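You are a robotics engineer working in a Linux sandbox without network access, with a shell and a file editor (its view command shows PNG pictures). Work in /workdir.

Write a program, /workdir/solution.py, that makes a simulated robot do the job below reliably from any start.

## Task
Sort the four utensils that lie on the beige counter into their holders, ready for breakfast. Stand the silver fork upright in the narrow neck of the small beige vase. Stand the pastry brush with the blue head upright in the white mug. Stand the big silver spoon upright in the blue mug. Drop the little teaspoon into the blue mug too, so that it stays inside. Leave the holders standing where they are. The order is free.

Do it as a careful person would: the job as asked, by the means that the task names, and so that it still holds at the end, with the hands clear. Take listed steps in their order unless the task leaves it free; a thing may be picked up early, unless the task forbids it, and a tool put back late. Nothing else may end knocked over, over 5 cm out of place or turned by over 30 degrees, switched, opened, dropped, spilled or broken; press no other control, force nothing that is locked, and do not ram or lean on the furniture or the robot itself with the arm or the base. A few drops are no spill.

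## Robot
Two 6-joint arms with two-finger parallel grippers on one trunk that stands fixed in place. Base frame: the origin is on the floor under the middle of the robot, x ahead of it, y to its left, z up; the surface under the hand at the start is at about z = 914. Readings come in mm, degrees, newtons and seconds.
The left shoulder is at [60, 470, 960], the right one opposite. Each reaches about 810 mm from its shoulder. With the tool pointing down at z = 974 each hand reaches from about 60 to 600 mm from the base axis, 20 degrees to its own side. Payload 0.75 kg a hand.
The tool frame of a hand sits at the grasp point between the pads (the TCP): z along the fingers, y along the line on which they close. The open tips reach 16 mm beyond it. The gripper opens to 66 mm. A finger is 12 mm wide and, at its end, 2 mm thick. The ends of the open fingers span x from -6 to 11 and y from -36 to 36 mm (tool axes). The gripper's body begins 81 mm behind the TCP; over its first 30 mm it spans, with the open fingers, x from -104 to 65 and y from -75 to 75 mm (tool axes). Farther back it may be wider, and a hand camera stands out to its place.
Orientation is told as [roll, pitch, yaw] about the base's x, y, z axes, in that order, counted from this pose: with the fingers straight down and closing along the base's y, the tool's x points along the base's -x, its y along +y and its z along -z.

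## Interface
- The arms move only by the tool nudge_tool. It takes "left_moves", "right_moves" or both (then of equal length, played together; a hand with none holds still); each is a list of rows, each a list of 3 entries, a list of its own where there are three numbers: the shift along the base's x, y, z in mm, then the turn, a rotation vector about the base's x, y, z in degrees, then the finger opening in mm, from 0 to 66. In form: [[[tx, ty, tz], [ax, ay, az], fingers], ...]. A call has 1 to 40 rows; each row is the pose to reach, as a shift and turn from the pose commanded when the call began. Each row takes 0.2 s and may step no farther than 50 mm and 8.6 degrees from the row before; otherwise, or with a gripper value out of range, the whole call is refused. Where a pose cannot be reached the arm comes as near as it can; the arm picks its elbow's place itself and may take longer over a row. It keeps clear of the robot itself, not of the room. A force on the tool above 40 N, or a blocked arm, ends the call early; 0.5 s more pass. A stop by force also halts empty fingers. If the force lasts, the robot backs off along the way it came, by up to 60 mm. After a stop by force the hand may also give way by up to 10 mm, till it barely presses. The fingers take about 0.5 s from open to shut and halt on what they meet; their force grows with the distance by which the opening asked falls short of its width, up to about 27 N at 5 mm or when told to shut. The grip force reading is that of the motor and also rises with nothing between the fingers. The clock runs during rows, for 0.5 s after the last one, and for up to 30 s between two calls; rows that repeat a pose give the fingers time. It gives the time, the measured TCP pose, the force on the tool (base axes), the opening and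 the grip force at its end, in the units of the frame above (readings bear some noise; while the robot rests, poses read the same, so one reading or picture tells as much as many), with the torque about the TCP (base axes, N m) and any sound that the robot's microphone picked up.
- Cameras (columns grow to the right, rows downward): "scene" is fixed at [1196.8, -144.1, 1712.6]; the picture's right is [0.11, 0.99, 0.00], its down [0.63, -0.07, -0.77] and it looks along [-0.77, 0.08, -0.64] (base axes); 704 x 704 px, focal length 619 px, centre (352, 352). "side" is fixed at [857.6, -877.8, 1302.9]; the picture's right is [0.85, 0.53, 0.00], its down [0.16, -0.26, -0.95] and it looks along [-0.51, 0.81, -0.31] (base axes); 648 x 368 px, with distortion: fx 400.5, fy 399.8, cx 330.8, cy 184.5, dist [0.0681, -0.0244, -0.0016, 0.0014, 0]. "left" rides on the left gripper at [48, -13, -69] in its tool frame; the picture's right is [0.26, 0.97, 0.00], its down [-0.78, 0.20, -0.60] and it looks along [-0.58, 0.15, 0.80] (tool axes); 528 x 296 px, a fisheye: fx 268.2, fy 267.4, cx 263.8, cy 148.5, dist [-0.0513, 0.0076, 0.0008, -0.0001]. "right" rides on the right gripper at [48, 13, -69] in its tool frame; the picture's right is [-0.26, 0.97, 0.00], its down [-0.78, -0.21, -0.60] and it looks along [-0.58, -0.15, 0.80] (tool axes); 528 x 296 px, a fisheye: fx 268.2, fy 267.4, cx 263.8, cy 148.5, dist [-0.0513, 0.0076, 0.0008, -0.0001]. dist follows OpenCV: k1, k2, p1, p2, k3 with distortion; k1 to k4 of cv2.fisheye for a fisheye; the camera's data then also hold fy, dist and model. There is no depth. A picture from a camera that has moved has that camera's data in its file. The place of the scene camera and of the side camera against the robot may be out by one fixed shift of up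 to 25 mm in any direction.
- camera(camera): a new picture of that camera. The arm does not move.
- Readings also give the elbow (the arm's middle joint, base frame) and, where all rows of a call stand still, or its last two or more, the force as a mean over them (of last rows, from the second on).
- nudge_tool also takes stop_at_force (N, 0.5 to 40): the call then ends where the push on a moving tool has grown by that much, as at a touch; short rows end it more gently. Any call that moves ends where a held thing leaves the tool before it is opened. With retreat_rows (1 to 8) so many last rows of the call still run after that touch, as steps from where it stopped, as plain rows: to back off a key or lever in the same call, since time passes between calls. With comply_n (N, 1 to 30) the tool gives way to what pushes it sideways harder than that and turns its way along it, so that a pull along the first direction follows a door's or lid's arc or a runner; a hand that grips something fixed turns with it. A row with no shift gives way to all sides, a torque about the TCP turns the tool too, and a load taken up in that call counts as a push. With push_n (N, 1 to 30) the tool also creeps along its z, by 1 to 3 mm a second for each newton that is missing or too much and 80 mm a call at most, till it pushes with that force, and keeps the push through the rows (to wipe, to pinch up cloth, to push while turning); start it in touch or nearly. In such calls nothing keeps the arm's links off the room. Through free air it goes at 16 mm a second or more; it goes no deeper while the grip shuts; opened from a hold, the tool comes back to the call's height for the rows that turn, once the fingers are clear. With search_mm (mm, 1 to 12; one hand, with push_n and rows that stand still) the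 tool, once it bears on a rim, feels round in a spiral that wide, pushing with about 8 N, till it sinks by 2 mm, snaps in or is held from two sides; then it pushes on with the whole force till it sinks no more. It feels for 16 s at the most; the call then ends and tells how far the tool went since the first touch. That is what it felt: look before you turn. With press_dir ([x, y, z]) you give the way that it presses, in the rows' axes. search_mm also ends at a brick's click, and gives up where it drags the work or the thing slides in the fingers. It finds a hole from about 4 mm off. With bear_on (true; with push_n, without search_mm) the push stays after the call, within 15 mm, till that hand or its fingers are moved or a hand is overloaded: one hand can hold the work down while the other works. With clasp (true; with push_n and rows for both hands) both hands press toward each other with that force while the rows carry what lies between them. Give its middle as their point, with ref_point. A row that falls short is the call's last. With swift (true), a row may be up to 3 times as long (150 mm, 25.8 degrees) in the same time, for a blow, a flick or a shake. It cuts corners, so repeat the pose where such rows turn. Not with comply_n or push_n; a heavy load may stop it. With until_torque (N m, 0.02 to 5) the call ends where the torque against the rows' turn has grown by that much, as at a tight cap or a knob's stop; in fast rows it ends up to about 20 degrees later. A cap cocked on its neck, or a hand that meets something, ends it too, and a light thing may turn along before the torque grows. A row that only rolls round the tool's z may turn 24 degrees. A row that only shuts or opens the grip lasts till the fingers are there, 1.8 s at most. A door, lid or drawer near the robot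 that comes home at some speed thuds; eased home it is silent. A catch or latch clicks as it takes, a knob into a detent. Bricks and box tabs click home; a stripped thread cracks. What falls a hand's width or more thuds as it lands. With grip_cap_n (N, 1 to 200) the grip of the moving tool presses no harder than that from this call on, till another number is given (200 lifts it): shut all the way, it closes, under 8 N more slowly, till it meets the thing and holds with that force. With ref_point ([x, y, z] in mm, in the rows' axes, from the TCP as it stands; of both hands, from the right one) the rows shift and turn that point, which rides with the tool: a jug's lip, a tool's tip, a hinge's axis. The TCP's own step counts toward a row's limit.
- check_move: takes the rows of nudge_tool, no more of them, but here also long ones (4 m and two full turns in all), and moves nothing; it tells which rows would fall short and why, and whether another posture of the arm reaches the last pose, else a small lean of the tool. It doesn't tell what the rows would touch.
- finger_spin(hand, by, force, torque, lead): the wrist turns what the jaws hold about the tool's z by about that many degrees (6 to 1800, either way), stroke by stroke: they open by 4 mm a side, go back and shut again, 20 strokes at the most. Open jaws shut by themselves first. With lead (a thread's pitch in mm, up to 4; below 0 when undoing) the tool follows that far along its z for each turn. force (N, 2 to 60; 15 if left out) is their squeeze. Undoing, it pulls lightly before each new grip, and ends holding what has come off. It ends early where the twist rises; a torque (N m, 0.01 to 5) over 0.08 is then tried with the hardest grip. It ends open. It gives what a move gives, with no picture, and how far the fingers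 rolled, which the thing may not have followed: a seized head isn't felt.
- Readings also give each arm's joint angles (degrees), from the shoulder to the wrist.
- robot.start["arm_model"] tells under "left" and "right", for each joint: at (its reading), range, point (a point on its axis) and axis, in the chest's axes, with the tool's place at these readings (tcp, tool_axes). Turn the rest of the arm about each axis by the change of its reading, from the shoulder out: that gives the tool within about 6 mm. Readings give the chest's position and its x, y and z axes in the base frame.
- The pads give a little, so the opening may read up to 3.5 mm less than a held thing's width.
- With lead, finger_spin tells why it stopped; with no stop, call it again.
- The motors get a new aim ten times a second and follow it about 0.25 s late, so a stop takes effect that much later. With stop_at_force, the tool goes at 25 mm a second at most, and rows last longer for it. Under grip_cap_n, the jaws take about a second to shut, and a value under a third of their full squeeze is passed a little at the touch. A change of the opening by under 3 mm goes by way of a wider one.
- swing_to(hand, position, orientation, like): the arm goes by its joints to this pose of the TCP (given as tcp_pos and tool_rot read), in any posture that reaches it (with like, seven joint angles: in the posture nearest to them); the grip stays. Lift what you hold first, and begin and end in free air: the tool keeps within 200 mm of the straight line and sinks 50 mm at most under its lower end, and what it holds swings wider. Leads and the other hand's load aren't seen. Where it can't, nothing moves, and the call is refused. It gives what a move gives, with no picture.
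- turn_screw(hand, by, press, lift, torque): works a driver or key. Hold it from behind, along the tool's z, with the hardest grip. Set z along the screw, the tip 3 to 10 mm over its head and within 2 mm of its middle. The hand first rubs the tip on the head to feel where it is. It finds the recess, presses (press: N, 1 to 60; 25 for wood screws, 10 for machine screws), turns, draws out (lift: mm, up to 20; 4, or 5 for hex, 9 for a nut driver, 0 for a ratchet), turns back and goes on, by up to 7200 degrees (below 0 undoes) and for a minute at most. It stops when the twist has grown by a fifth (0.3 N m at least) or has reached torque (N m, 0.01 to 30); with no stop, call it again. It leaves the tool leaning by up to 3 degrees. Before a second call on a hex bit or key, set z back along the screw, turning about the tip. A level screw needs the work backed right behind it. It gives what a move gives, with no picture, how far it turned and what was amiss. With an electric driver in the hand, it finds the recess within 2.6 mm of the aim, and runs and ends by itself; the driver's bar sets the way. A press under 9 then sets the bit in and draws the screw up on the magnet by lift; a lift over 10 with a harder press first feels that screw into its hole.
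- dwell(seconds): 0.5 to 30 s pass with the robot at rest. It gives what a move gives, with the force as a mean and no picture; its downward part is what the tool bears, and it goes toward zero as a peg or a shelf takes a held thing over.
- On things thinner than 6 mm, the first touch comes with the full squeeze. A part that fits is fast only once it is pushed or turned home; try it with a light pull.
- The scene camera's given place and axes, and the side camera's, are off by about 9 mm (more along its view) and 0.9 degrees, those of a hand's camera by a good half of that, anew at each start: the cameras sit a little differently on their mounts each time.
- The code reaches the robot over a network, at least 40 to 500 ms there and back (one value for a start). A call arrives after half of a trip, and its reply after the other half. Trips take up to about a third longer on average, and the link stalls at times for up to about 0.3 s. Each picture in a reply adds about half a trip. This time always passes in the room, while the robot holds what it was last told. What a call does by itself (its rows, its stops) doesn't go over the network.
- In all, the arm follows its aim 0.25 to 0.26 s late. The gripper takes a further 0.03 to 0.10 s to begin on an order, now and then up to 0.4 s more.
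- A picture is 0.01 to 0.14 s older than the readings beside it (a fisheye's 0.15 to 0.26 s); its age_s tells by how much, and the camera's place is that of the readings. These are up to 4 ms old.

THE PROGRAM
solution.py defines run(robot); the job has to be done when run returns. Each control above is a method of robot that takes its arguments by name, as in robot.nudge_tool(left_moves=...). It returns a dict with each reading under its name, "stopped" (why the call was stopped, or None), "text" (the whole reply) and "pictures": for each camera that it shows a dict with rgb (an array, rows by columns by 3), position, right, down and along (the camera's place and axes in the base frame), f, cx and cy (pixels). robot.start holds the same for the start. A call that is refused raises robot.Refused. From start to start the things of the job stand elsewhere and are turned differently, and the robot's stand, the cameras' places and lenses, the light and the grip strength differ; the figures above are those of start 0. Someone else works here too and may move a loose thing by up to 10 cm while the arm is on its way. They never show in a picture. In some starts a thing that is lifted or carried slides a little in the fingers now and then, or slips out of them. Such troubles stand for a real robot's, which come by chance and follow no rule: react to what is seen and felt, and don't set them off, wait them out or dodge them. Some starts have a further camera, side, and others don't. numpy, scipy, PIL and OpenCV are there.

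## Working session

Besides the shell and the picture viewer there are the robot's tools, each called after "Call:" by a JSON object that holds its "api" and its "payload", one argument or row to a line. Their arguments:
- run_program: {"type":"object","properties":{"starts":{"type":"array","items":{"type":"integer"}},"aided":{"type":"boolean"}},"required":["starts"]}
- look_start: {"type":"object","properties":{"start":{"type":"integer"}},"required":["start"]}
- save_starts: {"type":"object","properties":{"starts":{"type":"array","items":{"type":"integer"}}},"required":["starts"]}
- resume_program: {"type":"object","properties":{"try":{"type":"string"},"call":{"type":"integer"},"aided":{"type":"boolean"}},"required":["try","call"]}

Start 0 reads:
time: 0.0
left_tcp_pos: [300.3, 470.1, 1158.3]
left_tool_rot: [0.1, 0.3, 0.1]
left_contact_force: [-0.5, 0.2, -0.6]
left_ft_torque: [-0.01, 0.01, -0.01]
left_grip_width: 65.7
left_grip_force: 0.0
left_joint angles: [0.1, -19.3, 0.0, 90.8, -0.1, 108.9, 0.1]
left_elbow: [19.6, 469.9, 1259.1]
right_tcp_pos: [300.5, -470.3, 1158.1]
right_tool_rot: [-0.1, 0.4, -0.3]
right_contact_force: [-0.6, 1.1, -0.7]
right_ft_torque: [-0.03, -0.01, 0.03]
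right_grip_width: 65.8
right_grip_force: 0.1
right_joint angles: [0.0, -19.2, 0.0, 90.8, -0.1, 108.9, 0.2]
right_elbow: [19.3, -469.7, 1261.4]
chest position: [-0.0, 0.1, 959.9]
chest axes: [[1.0, 0.0, 0.0], [0.0, 1.0, 0.0], [0.0, 0.0, 1.0]]
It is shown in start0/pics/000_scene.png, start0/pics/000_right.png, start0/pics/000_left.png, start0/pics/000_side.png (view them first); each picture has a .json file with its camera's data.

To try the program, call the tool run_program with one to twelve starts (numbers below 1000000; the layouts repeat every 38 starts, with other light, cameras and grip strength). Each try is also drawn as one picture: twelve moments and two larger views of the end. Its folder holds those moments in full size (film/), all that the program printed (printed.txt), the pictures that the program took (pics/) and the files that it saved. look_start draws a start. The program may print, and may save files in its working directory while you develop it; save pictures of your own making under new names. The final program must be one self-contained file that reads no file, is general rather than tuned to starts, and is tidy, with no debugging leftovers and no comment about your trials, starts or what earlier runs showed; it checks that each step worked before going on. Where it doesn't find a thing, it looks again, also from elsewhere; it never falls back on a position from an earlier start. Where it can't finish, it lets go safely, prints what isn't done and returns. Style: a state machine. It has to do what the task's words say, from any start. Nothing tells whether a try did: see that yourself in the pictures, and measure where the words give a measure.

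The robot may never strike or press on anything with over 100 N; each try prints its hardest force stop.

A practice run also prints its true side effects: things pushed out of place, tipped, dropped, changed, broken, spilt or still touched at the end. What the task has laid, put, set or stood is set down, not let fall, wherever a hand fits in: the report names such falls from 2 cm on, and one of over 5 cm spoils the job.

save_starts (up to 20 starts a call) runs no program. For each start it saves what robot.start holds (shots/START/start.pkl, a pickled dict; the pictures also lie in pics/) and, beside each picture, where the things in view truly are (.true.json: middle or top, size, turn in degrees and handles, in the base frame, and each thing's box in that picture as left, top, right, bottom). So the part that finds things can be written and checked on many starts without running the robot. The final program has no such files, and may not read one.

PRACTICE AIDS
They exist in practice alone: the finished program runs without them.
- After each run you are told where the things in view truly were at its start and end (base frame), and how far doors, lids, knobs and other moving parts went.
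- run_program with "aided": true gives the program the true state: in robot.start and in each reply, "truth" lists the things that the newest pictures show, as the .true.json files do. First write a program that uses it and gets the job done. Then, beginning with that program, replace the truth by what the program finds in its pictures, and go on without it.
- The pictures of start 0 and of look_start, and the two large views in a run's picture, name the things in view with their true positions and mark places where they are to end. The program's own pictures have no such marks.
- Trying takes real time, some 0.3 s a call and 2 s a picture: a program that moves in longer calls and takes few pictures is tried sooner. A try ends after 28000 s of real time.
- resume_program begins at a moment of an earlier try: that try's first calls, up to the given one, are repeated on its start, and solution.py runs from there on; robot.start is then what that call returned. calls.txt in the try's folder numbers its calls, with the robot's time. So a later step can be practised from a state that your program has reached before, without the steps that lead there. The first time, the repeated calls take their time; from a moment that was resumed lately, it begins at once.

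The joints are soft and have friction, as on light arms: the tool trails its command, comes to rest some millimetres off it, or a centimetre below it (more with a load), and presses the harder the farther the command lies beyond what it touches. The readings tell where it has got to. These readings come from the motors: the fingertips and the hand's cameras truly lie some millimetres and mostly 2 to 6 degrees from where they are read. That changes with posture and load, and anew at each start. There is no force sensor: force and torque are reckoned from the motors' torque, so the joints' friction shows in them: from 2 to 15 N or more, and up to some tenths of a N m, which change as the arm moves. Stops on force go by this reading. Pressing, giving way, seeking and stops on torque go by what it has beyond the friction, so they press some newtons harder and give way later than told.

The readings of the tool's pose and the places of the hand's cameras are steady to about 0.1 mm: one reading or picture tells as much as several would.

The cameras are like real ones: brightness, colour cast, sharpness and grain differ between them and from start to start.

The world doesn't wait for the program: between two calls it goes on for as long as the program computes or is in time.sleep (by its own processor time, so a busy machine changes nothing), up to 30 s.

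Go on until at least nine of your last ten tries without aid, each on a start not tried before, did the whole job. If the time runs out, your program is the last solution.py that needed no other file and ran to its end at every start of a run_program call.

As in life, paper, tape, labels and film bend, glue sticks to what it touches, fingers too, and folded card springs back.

```bash
cd /workdir; ls -laR . | head -50; cat start0/pics/*.json; nproc; free -g; python3 -c "import cv2, scipy, numpy; print(cv2.__version__, scipy.__version__, numpy.__version__)"; pip list 2>/dev/null
```

```text
.:
total 16
drwxr-xr-x  4 agent agent 4096 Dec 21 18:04 .
drwxr-xr-x 22 root  root  4096 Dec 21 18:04 ..
drwxr-xr-x  2 agent agent 4096 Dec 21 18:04 pics
drwxr-xr-x  3 agent agent 4096 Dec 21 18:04 start0

./pics:
total 8
drwxr-xr-x 2 agent agent 4096 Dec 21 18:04 .
drwxr-xr-x 4 agent agent 4096 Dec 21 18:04 ..

./start0:
total 12
drwxr-xr-x 3 agent agent 4096 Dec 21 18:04 .
drwxr-xr-x 4 agent agent 4096 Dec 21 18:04 ..
drwxr-xr-x 2 agent agent 4096 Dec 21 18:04 pics

./start0/pics:
total 1484
drwxr-xr-x 2 agent agent   4096 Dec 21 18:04 .
drwxr-xr-x 3 agent agent   4096 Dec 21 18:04 ..
-rw-r--r-- 1 agent agent    272 Jan  1  1970 000_left.json
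-rw-r--r-- 1 agent agent 229180 Jan  1  1970 000_left.png
-rw-r--r-- 1 agent agent    276 Jan  1  1970 000_right.json
-rw-r--r-- 1 agent agent 186860 Jan  1  1970 000_right.png
-rw-r--r-- 1 agent agent    197 Jan  1  1970 000_scene.json
-rw-r--r-- 1 agent agent 736044 Jan  1  1970 000_scene.png
-rw-r--r-- 1 agent agent    275 Jan  1  1970 000_side.json
-rw-r--r-- 1 agent agent 338176 Jan  1  1970 000_side.png
{"position": [253.1, 457.3, 1227.2], "right": [-0.2583, 0.9661, 0.0039], "down": [0.7792, 0.2058, 0.592], "along": [0.5711, 0.1559, -0.8059], "f": 268.2, "cx": 263.8, "cy": 148.5, "fy": 267.4, "dist": [-0.0513, 0.0076, 0.0008, -0.0001], "model": "fisheye", "age_s": 0.179}{"position": [253.9, -456.9, 1226.8], "right": [0.2596, 0.9657, -0.0039], "down": [0.7801, -0.2073, 0.5902], "along": [0.5691, -0.1563, -0.8072], "f": 268.2, "cx": 263.8, "cy": 148.5, "fy": 267.4, "dist": [-0.0513, 0.0076, 0.0008, -0.0001], "model": "fisheye", "age_s": 0.246}{"position": [1196.8, -144.1, 1712.6], "right": [0.1071, 0.9942, 0.0], "down": [0.6321, -0.0681, -0.7719], "along": [-0.7675, 0.0827, -0.6357], "f": 618.9, "cx": 352.0, "cy": 352.0, "age_s": 0.109}{"position": [857.6, -877.8, 1302.9], "right": [0.8467, 0.5321, 0.0], "down": [0.1638, -0.2607, -0.9514], "along": [-0.5062, 0.8056, -0.3078], "f": 400.5, "cx": 330.8, "cy": 184.5, "fy": 399.8, "dist": [0.0681, -0.0244, -0.0016, 0.0014, 0], "model": "radial", "age_s": 0.067}2
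               total        used        free      shared  buff/cache   available
Mem:               3           0           3           0           0           3
Swap:              0           0           0
4.12.0 1.16.1 2.3.5
```

View /workdir/start0/pics/000_scene.png

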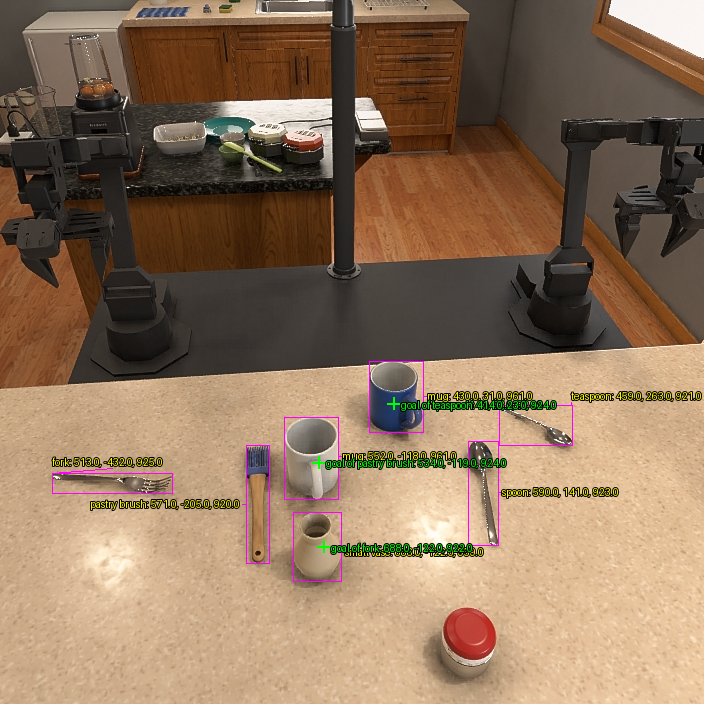

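View /workdir/start0/pics/000_right.png

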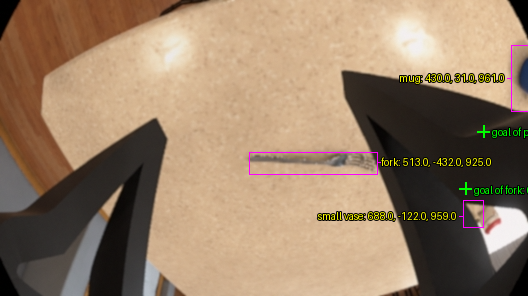

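View /workdir/start0/pics/000_left.png

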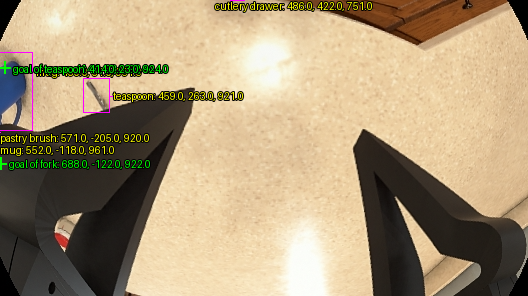

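View /workdir/start0/pics/000_side.png

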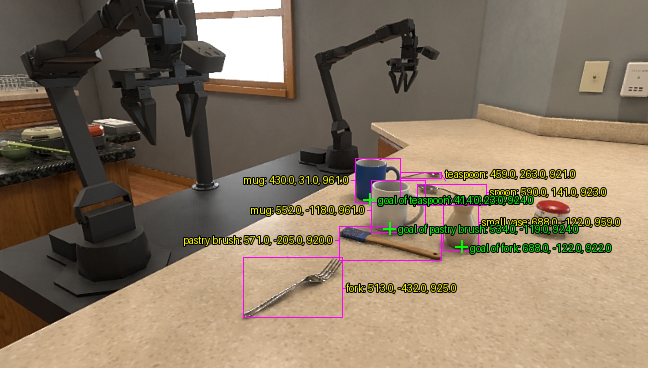

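Call:
{"api": "save_starts", "payload": {
  "starts": [0,1,2,3,4,5,6,7,8,9,10,11,12,13,14,15,16,17,18,19]
}}

```text
shots/0: start.pkl, pics/000_scene.true.json, pics/000_right.true.json, pics/000_left.true.json, pics/000_side.true.json
shots/1: start.pkl, pics/000_scene.true.json, pics/000_right.true.json, pics/000_left.true.json, pics/000_side.true.json
shots/2: start.pkl, pics/000_scene.true.json, pics/000_right.true.json, pics/000_left.true.json, pics/000_side.true.json
shots/3: start.pkl, pics/000_scene.true.json, pics/000_right.true.json, pics/000_left.true.json, pics/000_side.true.json
shots/4: start.pkl, pics/000_scene.true.json, pics/000_right.true.json, pics/000_left.true.json, pics/000_side.true.json
shots/5: start.pkl, pics/000_scene.true.json, pics/000_right.true.json, pics/000_left.true.json, pics/000_side.true.json
shots/6: start.pkl, pics/000_scene.true.json, pics/000_right.true.json, pics/000_left.true.json, pics/000_side.true.json
shots/7: start.pkl, pics/000_scene.true.json, pics/000_right.true.json, pics/000_left.true.json, pics/000_side.true.json
shots/8: start.pkl, pics/000_scene.true.json, pics/000_right.true.json, pics/000_left.true.json, pics/000_side.true.json
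shots/9: start.pkl, pics/000_scene.true.json, pics/000_right.true.json, pics/000_left.true.json, pics/000_side.true.json
shots/10: start.pkl, pics/000_scene.true.json, pics/000_right.true.json, pics/000_left.true.json, pics/000_side.true.json
shots/11: start.pkl, pics/000_scene.true.json, pics/000_right.true.json, pics/000_left.true.json, pics/000_side.true.json
shots/12: start.pkl, pics/000_scene.true.json, pics/000_right.true.json, pics/000_left.true.json, pics/000_side.true.json
shots/13: start.pkl, pics/000_scene.true.json, pics/000_right.true.json, pics/000_left.true.json, pics/000_side.true.json
shots/14: start.pkl, pics/000_scene.true.json, pics/000_right.true.json, pics/000_left.true.json, pics/000_side.true.json
shots/15: start.pkl, pics/000_scene.true.json, pics/000_right.true.json, pics/000_left.true.json, pics/000_side.true.json
shots/16: start.pkl, pics/000_scene.true.json, pics/000_right.true.json, pics/000_left.true.json, pics/000_side.true.json
shots/17: start.pkl, pics/000_scene.true.json, pics/000_right.true.json, pics/000_left.true.json, pics/000_side.true.json
shots/18: start.pkl, pics/000_scene.true.json, pics/000_right.true.json, pics/000_left.true.json, pics/000_side.true.json
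shots/19: start.pkl, pics/000_scene.true.json, pics/000_right.true.json, pics/000_left.true.json, pics/000_side.true.json
```

```bash
cd /workdir; ls -la shots/0 shots/0/pics; cat shots/0/pics/000_scene.true.json; python3 -c "
import pickle
s=pickle.load(open('shots/0/start.pkl','rb'))
for k,v in s.items():
    if k=='pictures':
        for c,p in v.items(): print(c,{a:(b if a!='rgb' else b.shape) for a,b in p.items()})
    else: print(k,repr(v))
"; python3 -m pip list 2>/dev/null; python3 --version; which gcc g++ cc
```

```text
shots/0:
total 3084
drwxr-xr-x  3 agent agent    4096 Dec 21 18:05 .
drwxr-xr-x 22 agent agent    4096 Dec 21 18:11 ..
drwxr-xr-x  2 agent agent    4096 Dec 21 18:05 pics
-rw-r--r--  1 agent agent 3145295 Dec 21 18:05 start.pkl

shots/0/pics:
total 1492
drwxr-xr-x 2 agent agent   4096 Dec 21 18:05 .
drwxr-xr-x 3 agent agent   4096 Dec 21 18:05 ..
-rw-r--r-- 1 agent agent    272 Jan  1  1970 000_left.json
-rw-r--r-- 1 agent agent 224906 Jan  1  1970 000_left.png
-rw-r--r-- 1 agent agent   1528 Jan  1  1970 000_left.true.json
-rw-r--r-- 1 agent agent    276 Jan  1  1970 000_right.json
-rw-r--r-- 1 agent agent 189985 Jan  1  1970 000_right.png
-rw-r--r-- 1 agent agent   1475 Jan  1  1970 000_right.true.json
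-rw-r--r-- 1 agent agent    197 Jan  1  1970 000_scene.json
-rw-r--r-- 1 agent agent 733678 Jan  1  1970 000_scene.png
-rw-r--r-- 1 agent agent   1591 Jan  1  1970 000_scene.true.json
-rw-r--r-- 1 agent agent    275 Jan  1  1970 000_side.json
-rw-r--r-- 1 agent agent 330470 Jan  1  1970 000_side.png
-rw-r--r-- 1 agent agent   1592 Jan  1  1970 000_side.true.json
{"time_s": 0.0, "things": [{"name": "spoon", "centre": [590.0, 141.0, 923.0], "size": [189.0, 39.0, 18.0], "yaw": 173.0, "tilt": 0, "foot_top_z": [914.0, 932.0], "handles": [[616.0, 138.0, 922.0]], "box": [468, 441, 498, 545]}, {"name": "mug", "centre": [430.0, 31.0, 961.0], "size": [116.0, 78.0, 95.0], "yaw": 27.0, "tilt": 0, "foot_top_z": [914.0, 1009.0], "handles": [[478.0, 55.0, 969.0]], "box": [369, 361, 423, 432]}, {"name": "fork", "centre": [513.0, -432.0, 925.0], "size": [195.0, 25.0, 22.0], "yaw": 77.0, "tilt": 0, "foot_top_z": [914.0, 936.0], "handles": [[507.0, -459.0, 921.0]], "box": [52, 473, 172, 493]}, {"name": "small vase", "centre": [688.0, -122.0, 959.0], "size": [65.0, 62.0, 91.0], "yaw": -78.0, "tilt": 0, "foot_top_z": [914.0, 1005.0], "box": [293, 512, 341, 581]}, {"name": "pastry brush", "centre": [571.0, -205.0, 920.0], "size": [206.0, 36.0, 11.0], "yaw": -179.0, "tilt": 0, "foot_top_z": [914.0, 925.0], "handles": [[610.0, -204.0, 919.0]], "box": [246, 445, 269, 563]}, {"name": "mug", "centre": [552.0, -118.0, 961.0], "size": [116.0, 78.0, 95.0], "yaw": 3.0, "tilt": 0, "foot_top_z": [914.0, 1009.0], "handles": [[605.0, -115.0, 969.0]], "box": [284, 417, 338, 499]}, {"name": "teaspoon", "centre": [459.0, 263.0, 921.0], "size": [140.0, 29.0, 14.0], "yaw": 40.0, "tilt": 0, "foot_top_z": [914.0, 928.0], "handles": [[444.0, 251.0, 921.0]], "box": [499, 405, 572, 445]}, {"name": "cutlery drawer",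 "centre": [486.0, 422.0, 751.0], "handles": [[256.0, 422.0, 767.0]], "moves": "slides", "axis": [-1.0, 0.0, 0.0], "now": 0.0, "shut_open": [0.0, 380.0]}]}stopped None
text 'time: 0.0\nleft_tcp_pos: [300.3, 470.1, 1158.3]\nleft_tool_rot: [0.1, 0.3, 0.1]\nleft_contact_force: [-0.5, 0.2, -0.6]\nleft_ft_torque: [-0.01, 0.01, -0.01]\nleft_grip_width: 65.7\nleft_grip_force: 0.0\nleft_joint angles: [0.1, -19.3, 0.0, 90.8, -0.1, 108.9, 0.1]\nleft_elbow: [19.6, 469.9, 1259.1]\nright_tcp_pos: [300.5, -470.3, 1158.1]\nright_tool_rot: [-0.1, 0.4, -0.3]\nright_contact_force: [-0.6, 1.1, -0.7]\nright_ft_torque: [-0.03, -0.01, 0.03]\nright_grip_width: 65.8\nright_grip_force: 0.1\nright_joint angles: [0.0, -19.2, 0.0, 90.8, -0.1, 108.9, 0.2]\nright_elbow: [19.3, -469.7, 1261.4]\nchest position: [-0.0, 0.1, 959.9]\nchest axes: [[1.0, 0.0, 0.0], [0.0, 1.0, 0.0], [0.0, 0.0, 1.0]]'
time 0.0
left_tcp_pos [300.3, 470.1, 1158.3]
left_tool_rot [0.1, 0.3, 0.1]
left_contact_force [-0.5, 0.2, -0.6]
left_ft_torque [-0.01, 0.01, -0.01]
left_grip_width 65.7
left_grip_force 0.0
left_joint angles [0.1, -19.3, 0.0, 90.8, -0.1, 108.9, 0.1]
left_elbow [19.6, 469.9, 1259.1]
right_tcp_pos [300.5, -470.3, 1158.1]
right_tool_rot [-0.1, 0.4, -0.3]
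right_contact_force [-0.6, 1.1, -0.7]
right_ft_torque [-0.03, -0.01, 0.03]
right_grip_width 65.8
right_grip_force 0.1
right_joint angles [0.0, -19.2, 0.0, 90.8, -0.1, 108.9, 0.2]
right_elbow [19.3, -469.7, 1261.4]
chest position [-0.0, 0.1, 959.9]
chest axes [[1.0, 0.0, 0.0], [0.0, 1.0, 0.0], [0.0, 0.0, 1.0]]
scene {'position': array([1196.8, -144.1, 1712.6]), 'right': array([0.1071, 0.9942, 0.    ]), 'down': array([ 0.6321, -0.0681, -0.7719]), 'along': array([-0.7675,  0.0827, -0.6357]), 'f': 618.9, 'cx': 352.0, 'cy': 352.0, 'age_s': 0.109, 'rgb': (704, 704, 3)}
right {'position': array([ 253.9, -456.9, 1226.8]), 'right': array([ 0.2596,  0.9657, -0.0039]), 'down': array([ 0.7801, -0.2073,  0.5902]), 'along': array([ 0.5691, -0.1563, -0.8072]), 'f': 268.2, 'cx': 263.8, 'cy': 148.5, 'fy': 267.4, 'dist': array([-0.0513,  0.0076,  0.0008, -0.0001]), 'model': 'fisheye', 'age_s': 0.246, 'rgb': (296, 528, 3)}
left {'position': array([ 253.1,  457.3, 1227.2]), 'right': array([-0.2583,  0.9661,  0.0039]), 'down': array([0.7792, 0.2058, 0.592 ]), 'along': array([ 0.5711,  0.1559, -0.8059]), 'f': 268.2, 'cx': 263.8, 'cy': 148.5, 'fy': 267.4, 'dist': array([-0.0513,  0.0076,  0.0008, -0.0001]), 'model': 'fisheye', 'age_s': 0.179, 'rgb': (296, 528, 3)}
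side {'position': array([ 857.6, -877.8, 1302.9]), 'right': array([0.8467, 0.5321, 0.    ]), 'down': array([ 0.1638, -0.2607, -0.9514]), 'along': array([-0.5062,  0.8056, -0.3078]), 'f': 400.5, 'cx': 330.8, 'cy': 184.5, 'fy': 399.8, 'dist': array([ 0.0681, -0.0244, -0.0016,  0.0014,  0.    ]), 'model': 'radial', 'age_s': 0.067, 'rgb': (368, 648, 3)}
arm_model {'left': {'at': [0.12, -19.31, 0.0, 90.77, -0.14, 108.87, 0.12], 'range': [[-175.0, 175.0], [-104.0, 70.0], [0.0, 0.0], [2.0, 178.0], [-175.0, 175.0], [-105.0, 126.0], [-175.0, 175.0]], 'point': [[60.0, 470.0, -48.1], [60.0, 470.0, 0.0], [60.0, 470.0, 0.0], [17.0, 470.1, 302.8], [206.6, 469.7, 366.4], [301.5, 469.5, 398.2], [300.8, 469.7, 293.4]], 'axis': [[0.0, 0.0, -1.0], [0.0021, 1.0, 0.0], [0.0, 0.0, 0.0], [0.0021, 1.0, 0.0], [-0.9481, 0.002, -0.3179], [0.0013, 1.0, 0.0022], [0.0059, -0.0023, 1.0]], 'slides': [False, False, False, False, False, False, False], 'tcp': [300.4, 469.9, 198.4], 'tool_axes': [[-1.0, -0.0016, 0.0051], [-0.0016, 1.0, 0.0023], [-0.0051, 0.0023, -1.0]]}, 'right': {'at': [-0.03, -19.24, 0.0, 90.8, -0.07, 108.88, 0.17], 'range': [[-175.0, 175.0], [-104.0, 70.0], [0.0, 0.0], [2.0, 178.0], [-175.0, 175.0], [-105.0, 126.0], [-175.0, 175.0]], 'point': [[60.0, -470.0, -48.0], [60.0, -470.0, 0.0], [60.0, -470.0, 0.0], [17.4, -470.0, 302.9], [207.1, -470.1, 366.1], [302.0, -470.1, 397.8], [301.2, -470.3, 293.0]], 'axis': [[0.0, 0.0, 1.0], [0.0006, 1.0, 0.0], [0.0, 0.0, 0.0], [0.0006, 1.0, 0.0], [0.9486, -0.0005, 0.3164], [0.001, 1.0, -0.0012], [-0.0077, -0.0012, -1.0]], 'slides': [False, False, False, False, False, False, False], 'tcp': [300.5, -470.4, 198.0], 'tool_axes': [[-1.0, 0.0048, 0.0069], [0.0048, 1.0, -0.0012], [-0.0069, -0.0012, -1.0]]}}
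Python 3.13.15which: no gcc in (/usr/local/sbin:/usr/local/bin:/usr/sbin:/usr/bin:/sbin:/bin)
which: no g++ in (/usr/local/sbin:/usr/local/bin:/usr/sbin:/usr/bin:/sbin:/bin)
which: no cc in (/usr/local/sbin:/usr/local/bin:/usr/sbin:/usr/bin:/sbin:/bin)
```

```bash
cd /workdir; mkdir -p tmp; cat > tmp/mont.py <<'E'
import sys, cv2, numpy as np
def mont(files, out, cols, scale=1.0, crop=None, labels=None):
    ims=[]
    for i,f in enumerate(files):
        im=cv2.imread(f) if isinstance(f,str) else f.copy()
        if crop: im=im[crop[1]:crop[3],crop[0]:crop[2]]
        im=cv2.resize(im,None,fx=scale,fy=scale,interpolation=cv2.INTER_AREA if scale<1 else cv2.INTER_CUBIC)
        if labels: cv2.putText(im,str(labels[i]),(5,18),0,0.6,(0,255,0),2)
        ims.append(im)
    h=max(i.shape[0] for i in ims); w=max(i.shape[1] for i in ims)
    rows=(len(ims)+cols-1)//cols
    M=np.zeros((rows*h,cols*w,3),np.uint8)
    for k,im in enumerate(ims):
        M[k//cols*h:k//cols*h+im.shape[0],k%cols*w:k%cols*w+im.shape[1]]=im
    cv2.imwrite(out,M)
E
cd tmp; python3 -c "
from mont import *
mont([f'../shots/{i}/pics/000_scene.png' for i in range(0,9)],'m1.png',3,0.8,labels=list(range(0,9)))
mont([f'../shots/{i}/pics/000_scene.png' for i in range(9,20)],'m2.png',4,0.65,labels=list(range(9,20)))
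"
cd ..; python3 -c "
import json,pickle
for i in range(20):
    t=json.load(open(f'shots/{i}/pics/000_scene.true.json'))['things']
    s=pickle.load(open(f'shots/{i}/start.pkl','rb'))
    print(i,s['pictures']['scene']['position'],s['pictures']['scene']['f'],s['left_tcp_pos'],s['chest position'],list(s['pictures']))
    for o in sorted(t,key=lambda o:o['name']):
        if 'size' in o: print('   ',o['name'],o['centre'],o['size'],o['yaw'],o['foot_top_z'])
" | head -100
```

```text
0 [1196.8 -144.1 1712.6] 618.9 [300.3, 470.1, 1158.3] [-0.0, 0.1, 959.9] ['scene', 'right', 'left', 'side']
    fork [513.0, -432.0, 925.0] [195.0, 25.0, 22.0] 77.0 [914.0, 936.0]
    mug [430.0, 31.0, 961.0] [116.0, 78.0, 95.0] 27.0 [914.0, 1009.0]
    mug [552.0, -118.0, 961.0] [116.0, 78.0, 95.0] 3.0 [914.0, 1009.0]
    pastry brush [571.0, -205.0, 920.0] [206.0, 36.0, 11.0] -179.0 [914.0, 925.0]
    small vase [688.0, -122.0, 959.0] [65.0, 62.0, 91.0] -78.0 [914.0, 1005.0]
    spoon [590.0, 141.0, 923.0] [189.0, 39.0, 18.0] 173.0 [914.0, 932.0]
    teaspoon [459.0, 263.0, 921.0] [140.0, 29.0, 14.0] 40.0 [914.0, 928.0]
1 [ 595.7 -507.9 1888.3] 780.6 [255.6, 137.6, 1195.7] [-0.0, -0.2, 960.1] ['scene', 'right', 'left', 'side']
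    fork [441.0, -253.0, 925.0] [195.0, 25.0, 22.0] -153.0 [914.0, 936.0]
    mug [435.0, 164.0, 961.0] [116.0, 78.0, 95.0] 11.0 [914.0, 1009.0]
    mug [328.0, -65.0, 961.0] [116.0, 78.0, 95.0] -73.0 [914.0, 1009.0]
    pastry brush [574.0, -80.0, 920.0] [206.0, 36.0, 11.0] 170.0 [914.0, 925.0]
    small vase [613.0, 125.0, 959.0] [65.0, 62.0, 91.0] -29.0 [914.0, 1005.0]
    spoon [450.0, 253.0, 923.0] [189.0, 39.0, 18.0] 0.0 [914.0, 932.0]
    teaspoon [496.0, 446.0, 921.0] [140.0, 29.0, 14.0] -27.0 [914.0, 928.0]
2 [1080.7 -454.3 1651.9] 616.2 [249.3, 149.2, 1196.0] [0.2, 0.1, 960.0] ['scene', 'right', 'left', 'side']
    fork [429.0, -290.0, 925.0] [195.0, 25.0, 22.0] -110.0 [914.0, 936.0]
    mug [493.0, 98.0, 961.0] [116.0, 78.0, 95.0] -67.0 [914.0, 1009.0]
    mug [422.0, -61.0, 961.0] [116.0, 78.0, 95.0] 162.0 [914.0, 1009.0]
    pastry brush [609.0, -154.0, 920.0] [206.0, 36.0, 11.0] 169.0 [914.0, 925.0]
    small vase [615.0, 122.0, 959.0] [65.0, 62.0, 91.0] 148.0 [914.0, 1005.0]
    spoon [643.0, 269.0, 923.0] [189.0, 39.0, 18.0] 164.0 [914.0, 932.0]
    teaspoon [487.0, 350.0, 921.0] [140.0, 29.0, 14.0] -118.0 [914.0, 928.0]
3 [ 812.  -668.6 1580. ] 687.1 [257.3, 134.4, 1196.1] [-0.0, 0.1, 960.1] ['scene', 'right', 'left', 'side']
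    fork [430.0, -285.0, 925.0] [195.0, 25.0, 22.0] -179.0 [914.0, 936.0]
    mug [407.0, 141.0, 961.0] [116.0, 78.0, 95.0] 122.0 [914.0, 1009.0]
    mug [438.0, -20.0, 961.0] [116.0, 78.0, 95.0] -18.0 [914.0, 1009.0]
    pastry brush [513.0, -177.0, 920.0] [206.0, 36.0, 11.0] -156.0 [914.0, 925.0]
    small vase [580.0, 58.0, 959.0] [65.0, 62.0, 91.0] -95.0 [914.0, 1005.0]
    spoon [583.0, 214.0, 923.0] [189.0, 39.0, 18.0] 101.0 [914.0, 932.0]
    teaspoon [337.0, 328.0, 921.0] [140.0, 29.0, 14.0] -28.0 [914.0, 928.0]
4 [1001.6  524.5 1662.1] 669.1 [300.7, 469.7, 1157.9] [0.0, -0.1, 959.9] ['scene', 'right', 'left', 'side']
    fork [496.0, -272.0, 925.0] [195.0, 25.0, 22.0] -35.0 [914.0, 936.0]
    mug [512.0, 80.0, 961.0] [116.0, 78.0, 95.0] 0.0 [914.0, 1009.0]
    mug [521.0, -38.0, 961.0] [116.0, 78.0, 95.0] -90.0 [914.0, 1009.0]
    pastry brush [550.0, -149.0, 920.0] [206.0, 36.0, 11.0] 5.0 [914.0, 925.0]
    small vase [666.0, 62.0, 959.0] [65.0, 62.0, 91.0] 153.0 [914.0, 1005.0]
    spoon [459.0, 200.0, 923.0] [189.0, 39.0, 18.0] -17.0 [914.0, 932.0]
    teaspoon [537.0, 372.0, 921.0] [140.0, 29.0, 14.0] 104.0 [914.0, 928.0]
5 [1128.6 -300.2 1606. ] 638.4 [255.8, 137.0, 1196.3] [0.1, 0.0, 959.9] ['scene', 'right', 'left', 'side']
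    fork [449.0, -303.0, 925.0] [195.0, 25.0, 22.0] 45.0 [914.0, 936.0]
    mug [447.0, 64.0, 961.0] [116.0, 78.0, 95.0] -1.0 [914.0, 1009.0]
    mug [394.0, -71.0, 961.0] [116.0, 78.0, 95.0] 94.0 [914.0, 1009.0]
    pastry brush [438.0, -170.0, 920.0] [206.0, 36.0, 11.0] 0.0 [914.0, 925.0]
    small vase [617.0, 21.0, 959.0] [65.0, 62.0, 91.0] -6.0 [914.0, 1005.0]
    spoon [427.0, 148.0, 923.0] [189.0, 39.0, 18.0] 5.0 [914.0, 932.0]
    teaspoon [439.0, 351.0, 921.0] [140.0, 29.0, 14.0] -58.0 [914.0, 928.0]
6 [ 682.1  711.3 1560.5] 822.8 [300.5, 470.4, 1158.2] [-0.1, -0.0, 960.0] ['scene', 'right', 'left', 'side']
    fork [368.0, -300.0, 925.0] [195.0, 25.0, 22.0] 87.0 [914.0, 936.0]
    mug [425.0, 104.0, 961.0] [116.0, 78.0, 95.0] -173.0 [914.0, 1009.0]
    mug [364.0, -25.0, 961.0] [116.0, 78.0, 95.0] -147.0 [914.0, 1009.0]
    pastry brush [458.0, -292.0, 920.0] [206.0, 36.0, 11.0] 80.0 [914.0, 925.0]
    small vase [536.0, -53.0, 959.0] [65.0, 62.0, 91.0] -50.0 [914.0, 1005.0]
    spoon [450.0, 183.0, 923.0] [189.0, 39.0, 18.0] 0.0 [914.0, 932.0]
    teaspoon [406.0, 293.0, 921.0] [140.0, 29.0, 14.0] 53.0 [914.0, 928.0]
7 [ 901.9 -628.  1578.1] 601.3 [287.7, 207.2, 1196.4] [0.2, 0.0, 960.0] ['scene', 'right', 'left', 'side']
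    fork [568.0, -263.0, 925.0] [195.0, 25.0, 22.0] 119.0 [914.0, 936.0]
    mug [354.0, 120.0, 961.0] [116.0, 78.0, 95.0] -79.0 [914.0, 1009.0]
    mug [342.0, -28.0, 961.0] [116.0, 78.0, 95.0] 164.0 [914.0, 1009.0]
    pastry brush [470.0, -66.0, 920.0] [206.0, 36.0, 11.0] 90.0 [914.0, 925.0]
    small vase [670.0, 125.0, 959.0] [65.0, 62.0, 91.0] -18.0 [914.0, 1005.0]
    spoon [550.0, 225.0, 923.0] [189.0, 39.0, 18.0] -12.0 [914.0, 932.0]
    teaspoon [399.0, 316.0, 921.0] [140.0, 29.0, 14.0] -77.0 [914.0, 928.0]
8 [ 778.7 -664.1 1662. ] 703.0 [250.2, 146.7, 1196.4] [-0.1, -0.0, 959.9] ['scene', 'right', 'left', 'side']
    fork [417.0, -257.0, 925.0] [195.0, 25.0, 22.0] -54.0 [914.0, 936.0]
    mug [412.0, 96.0, 961.0] [116.0, 78.0, 95.0] -173.0 [914.0, 1009.0]
    mug [447.0, -54.0, 961.0] [116.0, 78.0, 95.0] 8.0 [914.0, 1009.0]
    pastry brush [500.0, -134.0, 920.0] [206.0, 36.0, 11.0] 0.0 [914.0, 925.0]
    small vase [590.0, -2.0, 959.0] [65.0, 62.0, 91.0] 46.0 [914.0, 1005.0]
    spoon [594.0, 186.0, 923.0] [189.0, 39.0, 18.0] 3.0 [914.0, 932.0]
    teaspoon [476.0, 349.0, 921.0] [140.0, 29.0, 14.0] -60.0 [914.0, 928.0]
9 [ 513.3 -576.9 1916.9] 689.4 [221.3, 686.6, 1189.6] [-0.2, 0.0, 960.3] ['scene', 'right', 'left', 'side']
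    fork [557.0, -291.0, 925.0] [195.0, 25.0, 22.0] 61.0 [914.0, 936.0]
    mug [515.0, 147.0, 961.0] [116.0, 78.0, 95.0] 172.0 [914.0, 1009.0]
    mug [541.0, 40.0, 961.0] [116.0, 78.0, 95.0] 180.0 [914.0, 1009.0]
    pastry brush [457.0, -51.0, 920.0] [206.0, 36.0, 11.0] 174.0 [914.0, 925.0]
    small vase [674.0, 134.0, 959.0] [65.0, 62.0, 91.0] -59.0 [914.0, 1005.0]
    spoon [604.0, 272.0, 923.0] [189.0, 39.0, 18.0] 6.0 [914.0, 932.0]
    teaspoon [606.0, 470.0, 921.0] [140.0, 29.0, 14.0] 28.0 [914.0, 928.0]
10 [ 699.2 -490.8 1837.9] 687.8 [300.6, 469.9, 1191.9] [0.1, 0.0, 960.1] ['scene', 'right', 'left', 'side']
    fork [566.0, -305.0, 925.0] [195.0, 25.0, 22.0] 76.0 [914.0, 936.0]
    mug [537.0, -55.0, 961.0] [116.0, 78.0, 95.0] -144.0 [914.0, 1009.0]
    mug [313.0, -120.0, 961.0] [116.0, 78.0, 95.0] -170.0 [914.0, 1009.0]
    pastry brush [371.0, -228.0, 920.0] [206.0, 36.0, 11.0] -166.0 [914.0, 925.0]
    small vase [670.0, -155.0, 959.0] [65.0, 62.0, 91.0] 165.0 [914.0, 1005.0]
    spoon [450.0, 104.0, 923.0] [189.0, 39.0, 18.0] 0.0 [914.0, 932.0]
    teaspoon [395.0, 207.0, 921.0] [140.0, 29.0, 14.0] 26.0 [914.0, 928.0]
11 [1008.4 -587.5 1597. ] 608.3 [303.1, 184.6, 1196.8] [0.1, 0.0, 960.0] ['scene', 'right', 'left', 'side']
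    fork [527.0, -242.0, 925.0] [195.0, 25.0, 22.0] -69.0 [914.0, 936.0]
    mug [469.0, 184.0, 961.0] [116.0, 78.0, 95.0] 2.0 [914.0, 1009.0]
    mug [379.0, 21.0, 961.0] [116.0, 78.0, 95.0] -73.0 [914.0, 1009.0]
    pastry brush [513.0, -84.0, 920.0] [206.0, 36.0, 11.0] -3.0 [914.0, 925.0]
    small vase [685.0, 151.0, 959.0] [65.0, 62.0, 91.0] -172.0 [914.0, 1005.0]
    spoon [500.0, 264.0, 923.0] [189.0, 39.0, 18.0] 0.0 [914.0, 932.0]
    teaspoon [418.0, 389.0, 921.0] [140.0, 29.0, 14.0] -28.0 [914.0, 928.0]
12 [ 937.7  -69.7 1874.3] 601.4 [300.5, 470.0, 1157.8] [0.1, -0.1, 960.0] ['scene', 'right', 'left', 'side']
    fork [488.0, -375.0, 925.0] [195.0, 25.0, 22.0] -85.0 [914.0, 936.0]
    mug [363.0, 74.0, 961.0] [116.0, 78.0, 95.0] -170.0 [914.0, 1009.0]
    mug [394.0, -45.0, 961.0] [116.0, 78.0, 95.0] -163.0 [914.0, 1009.0]Exception ignored on flushing sys.stdout:
BrokenPipeError: [Errno 32] Broken pipe
```

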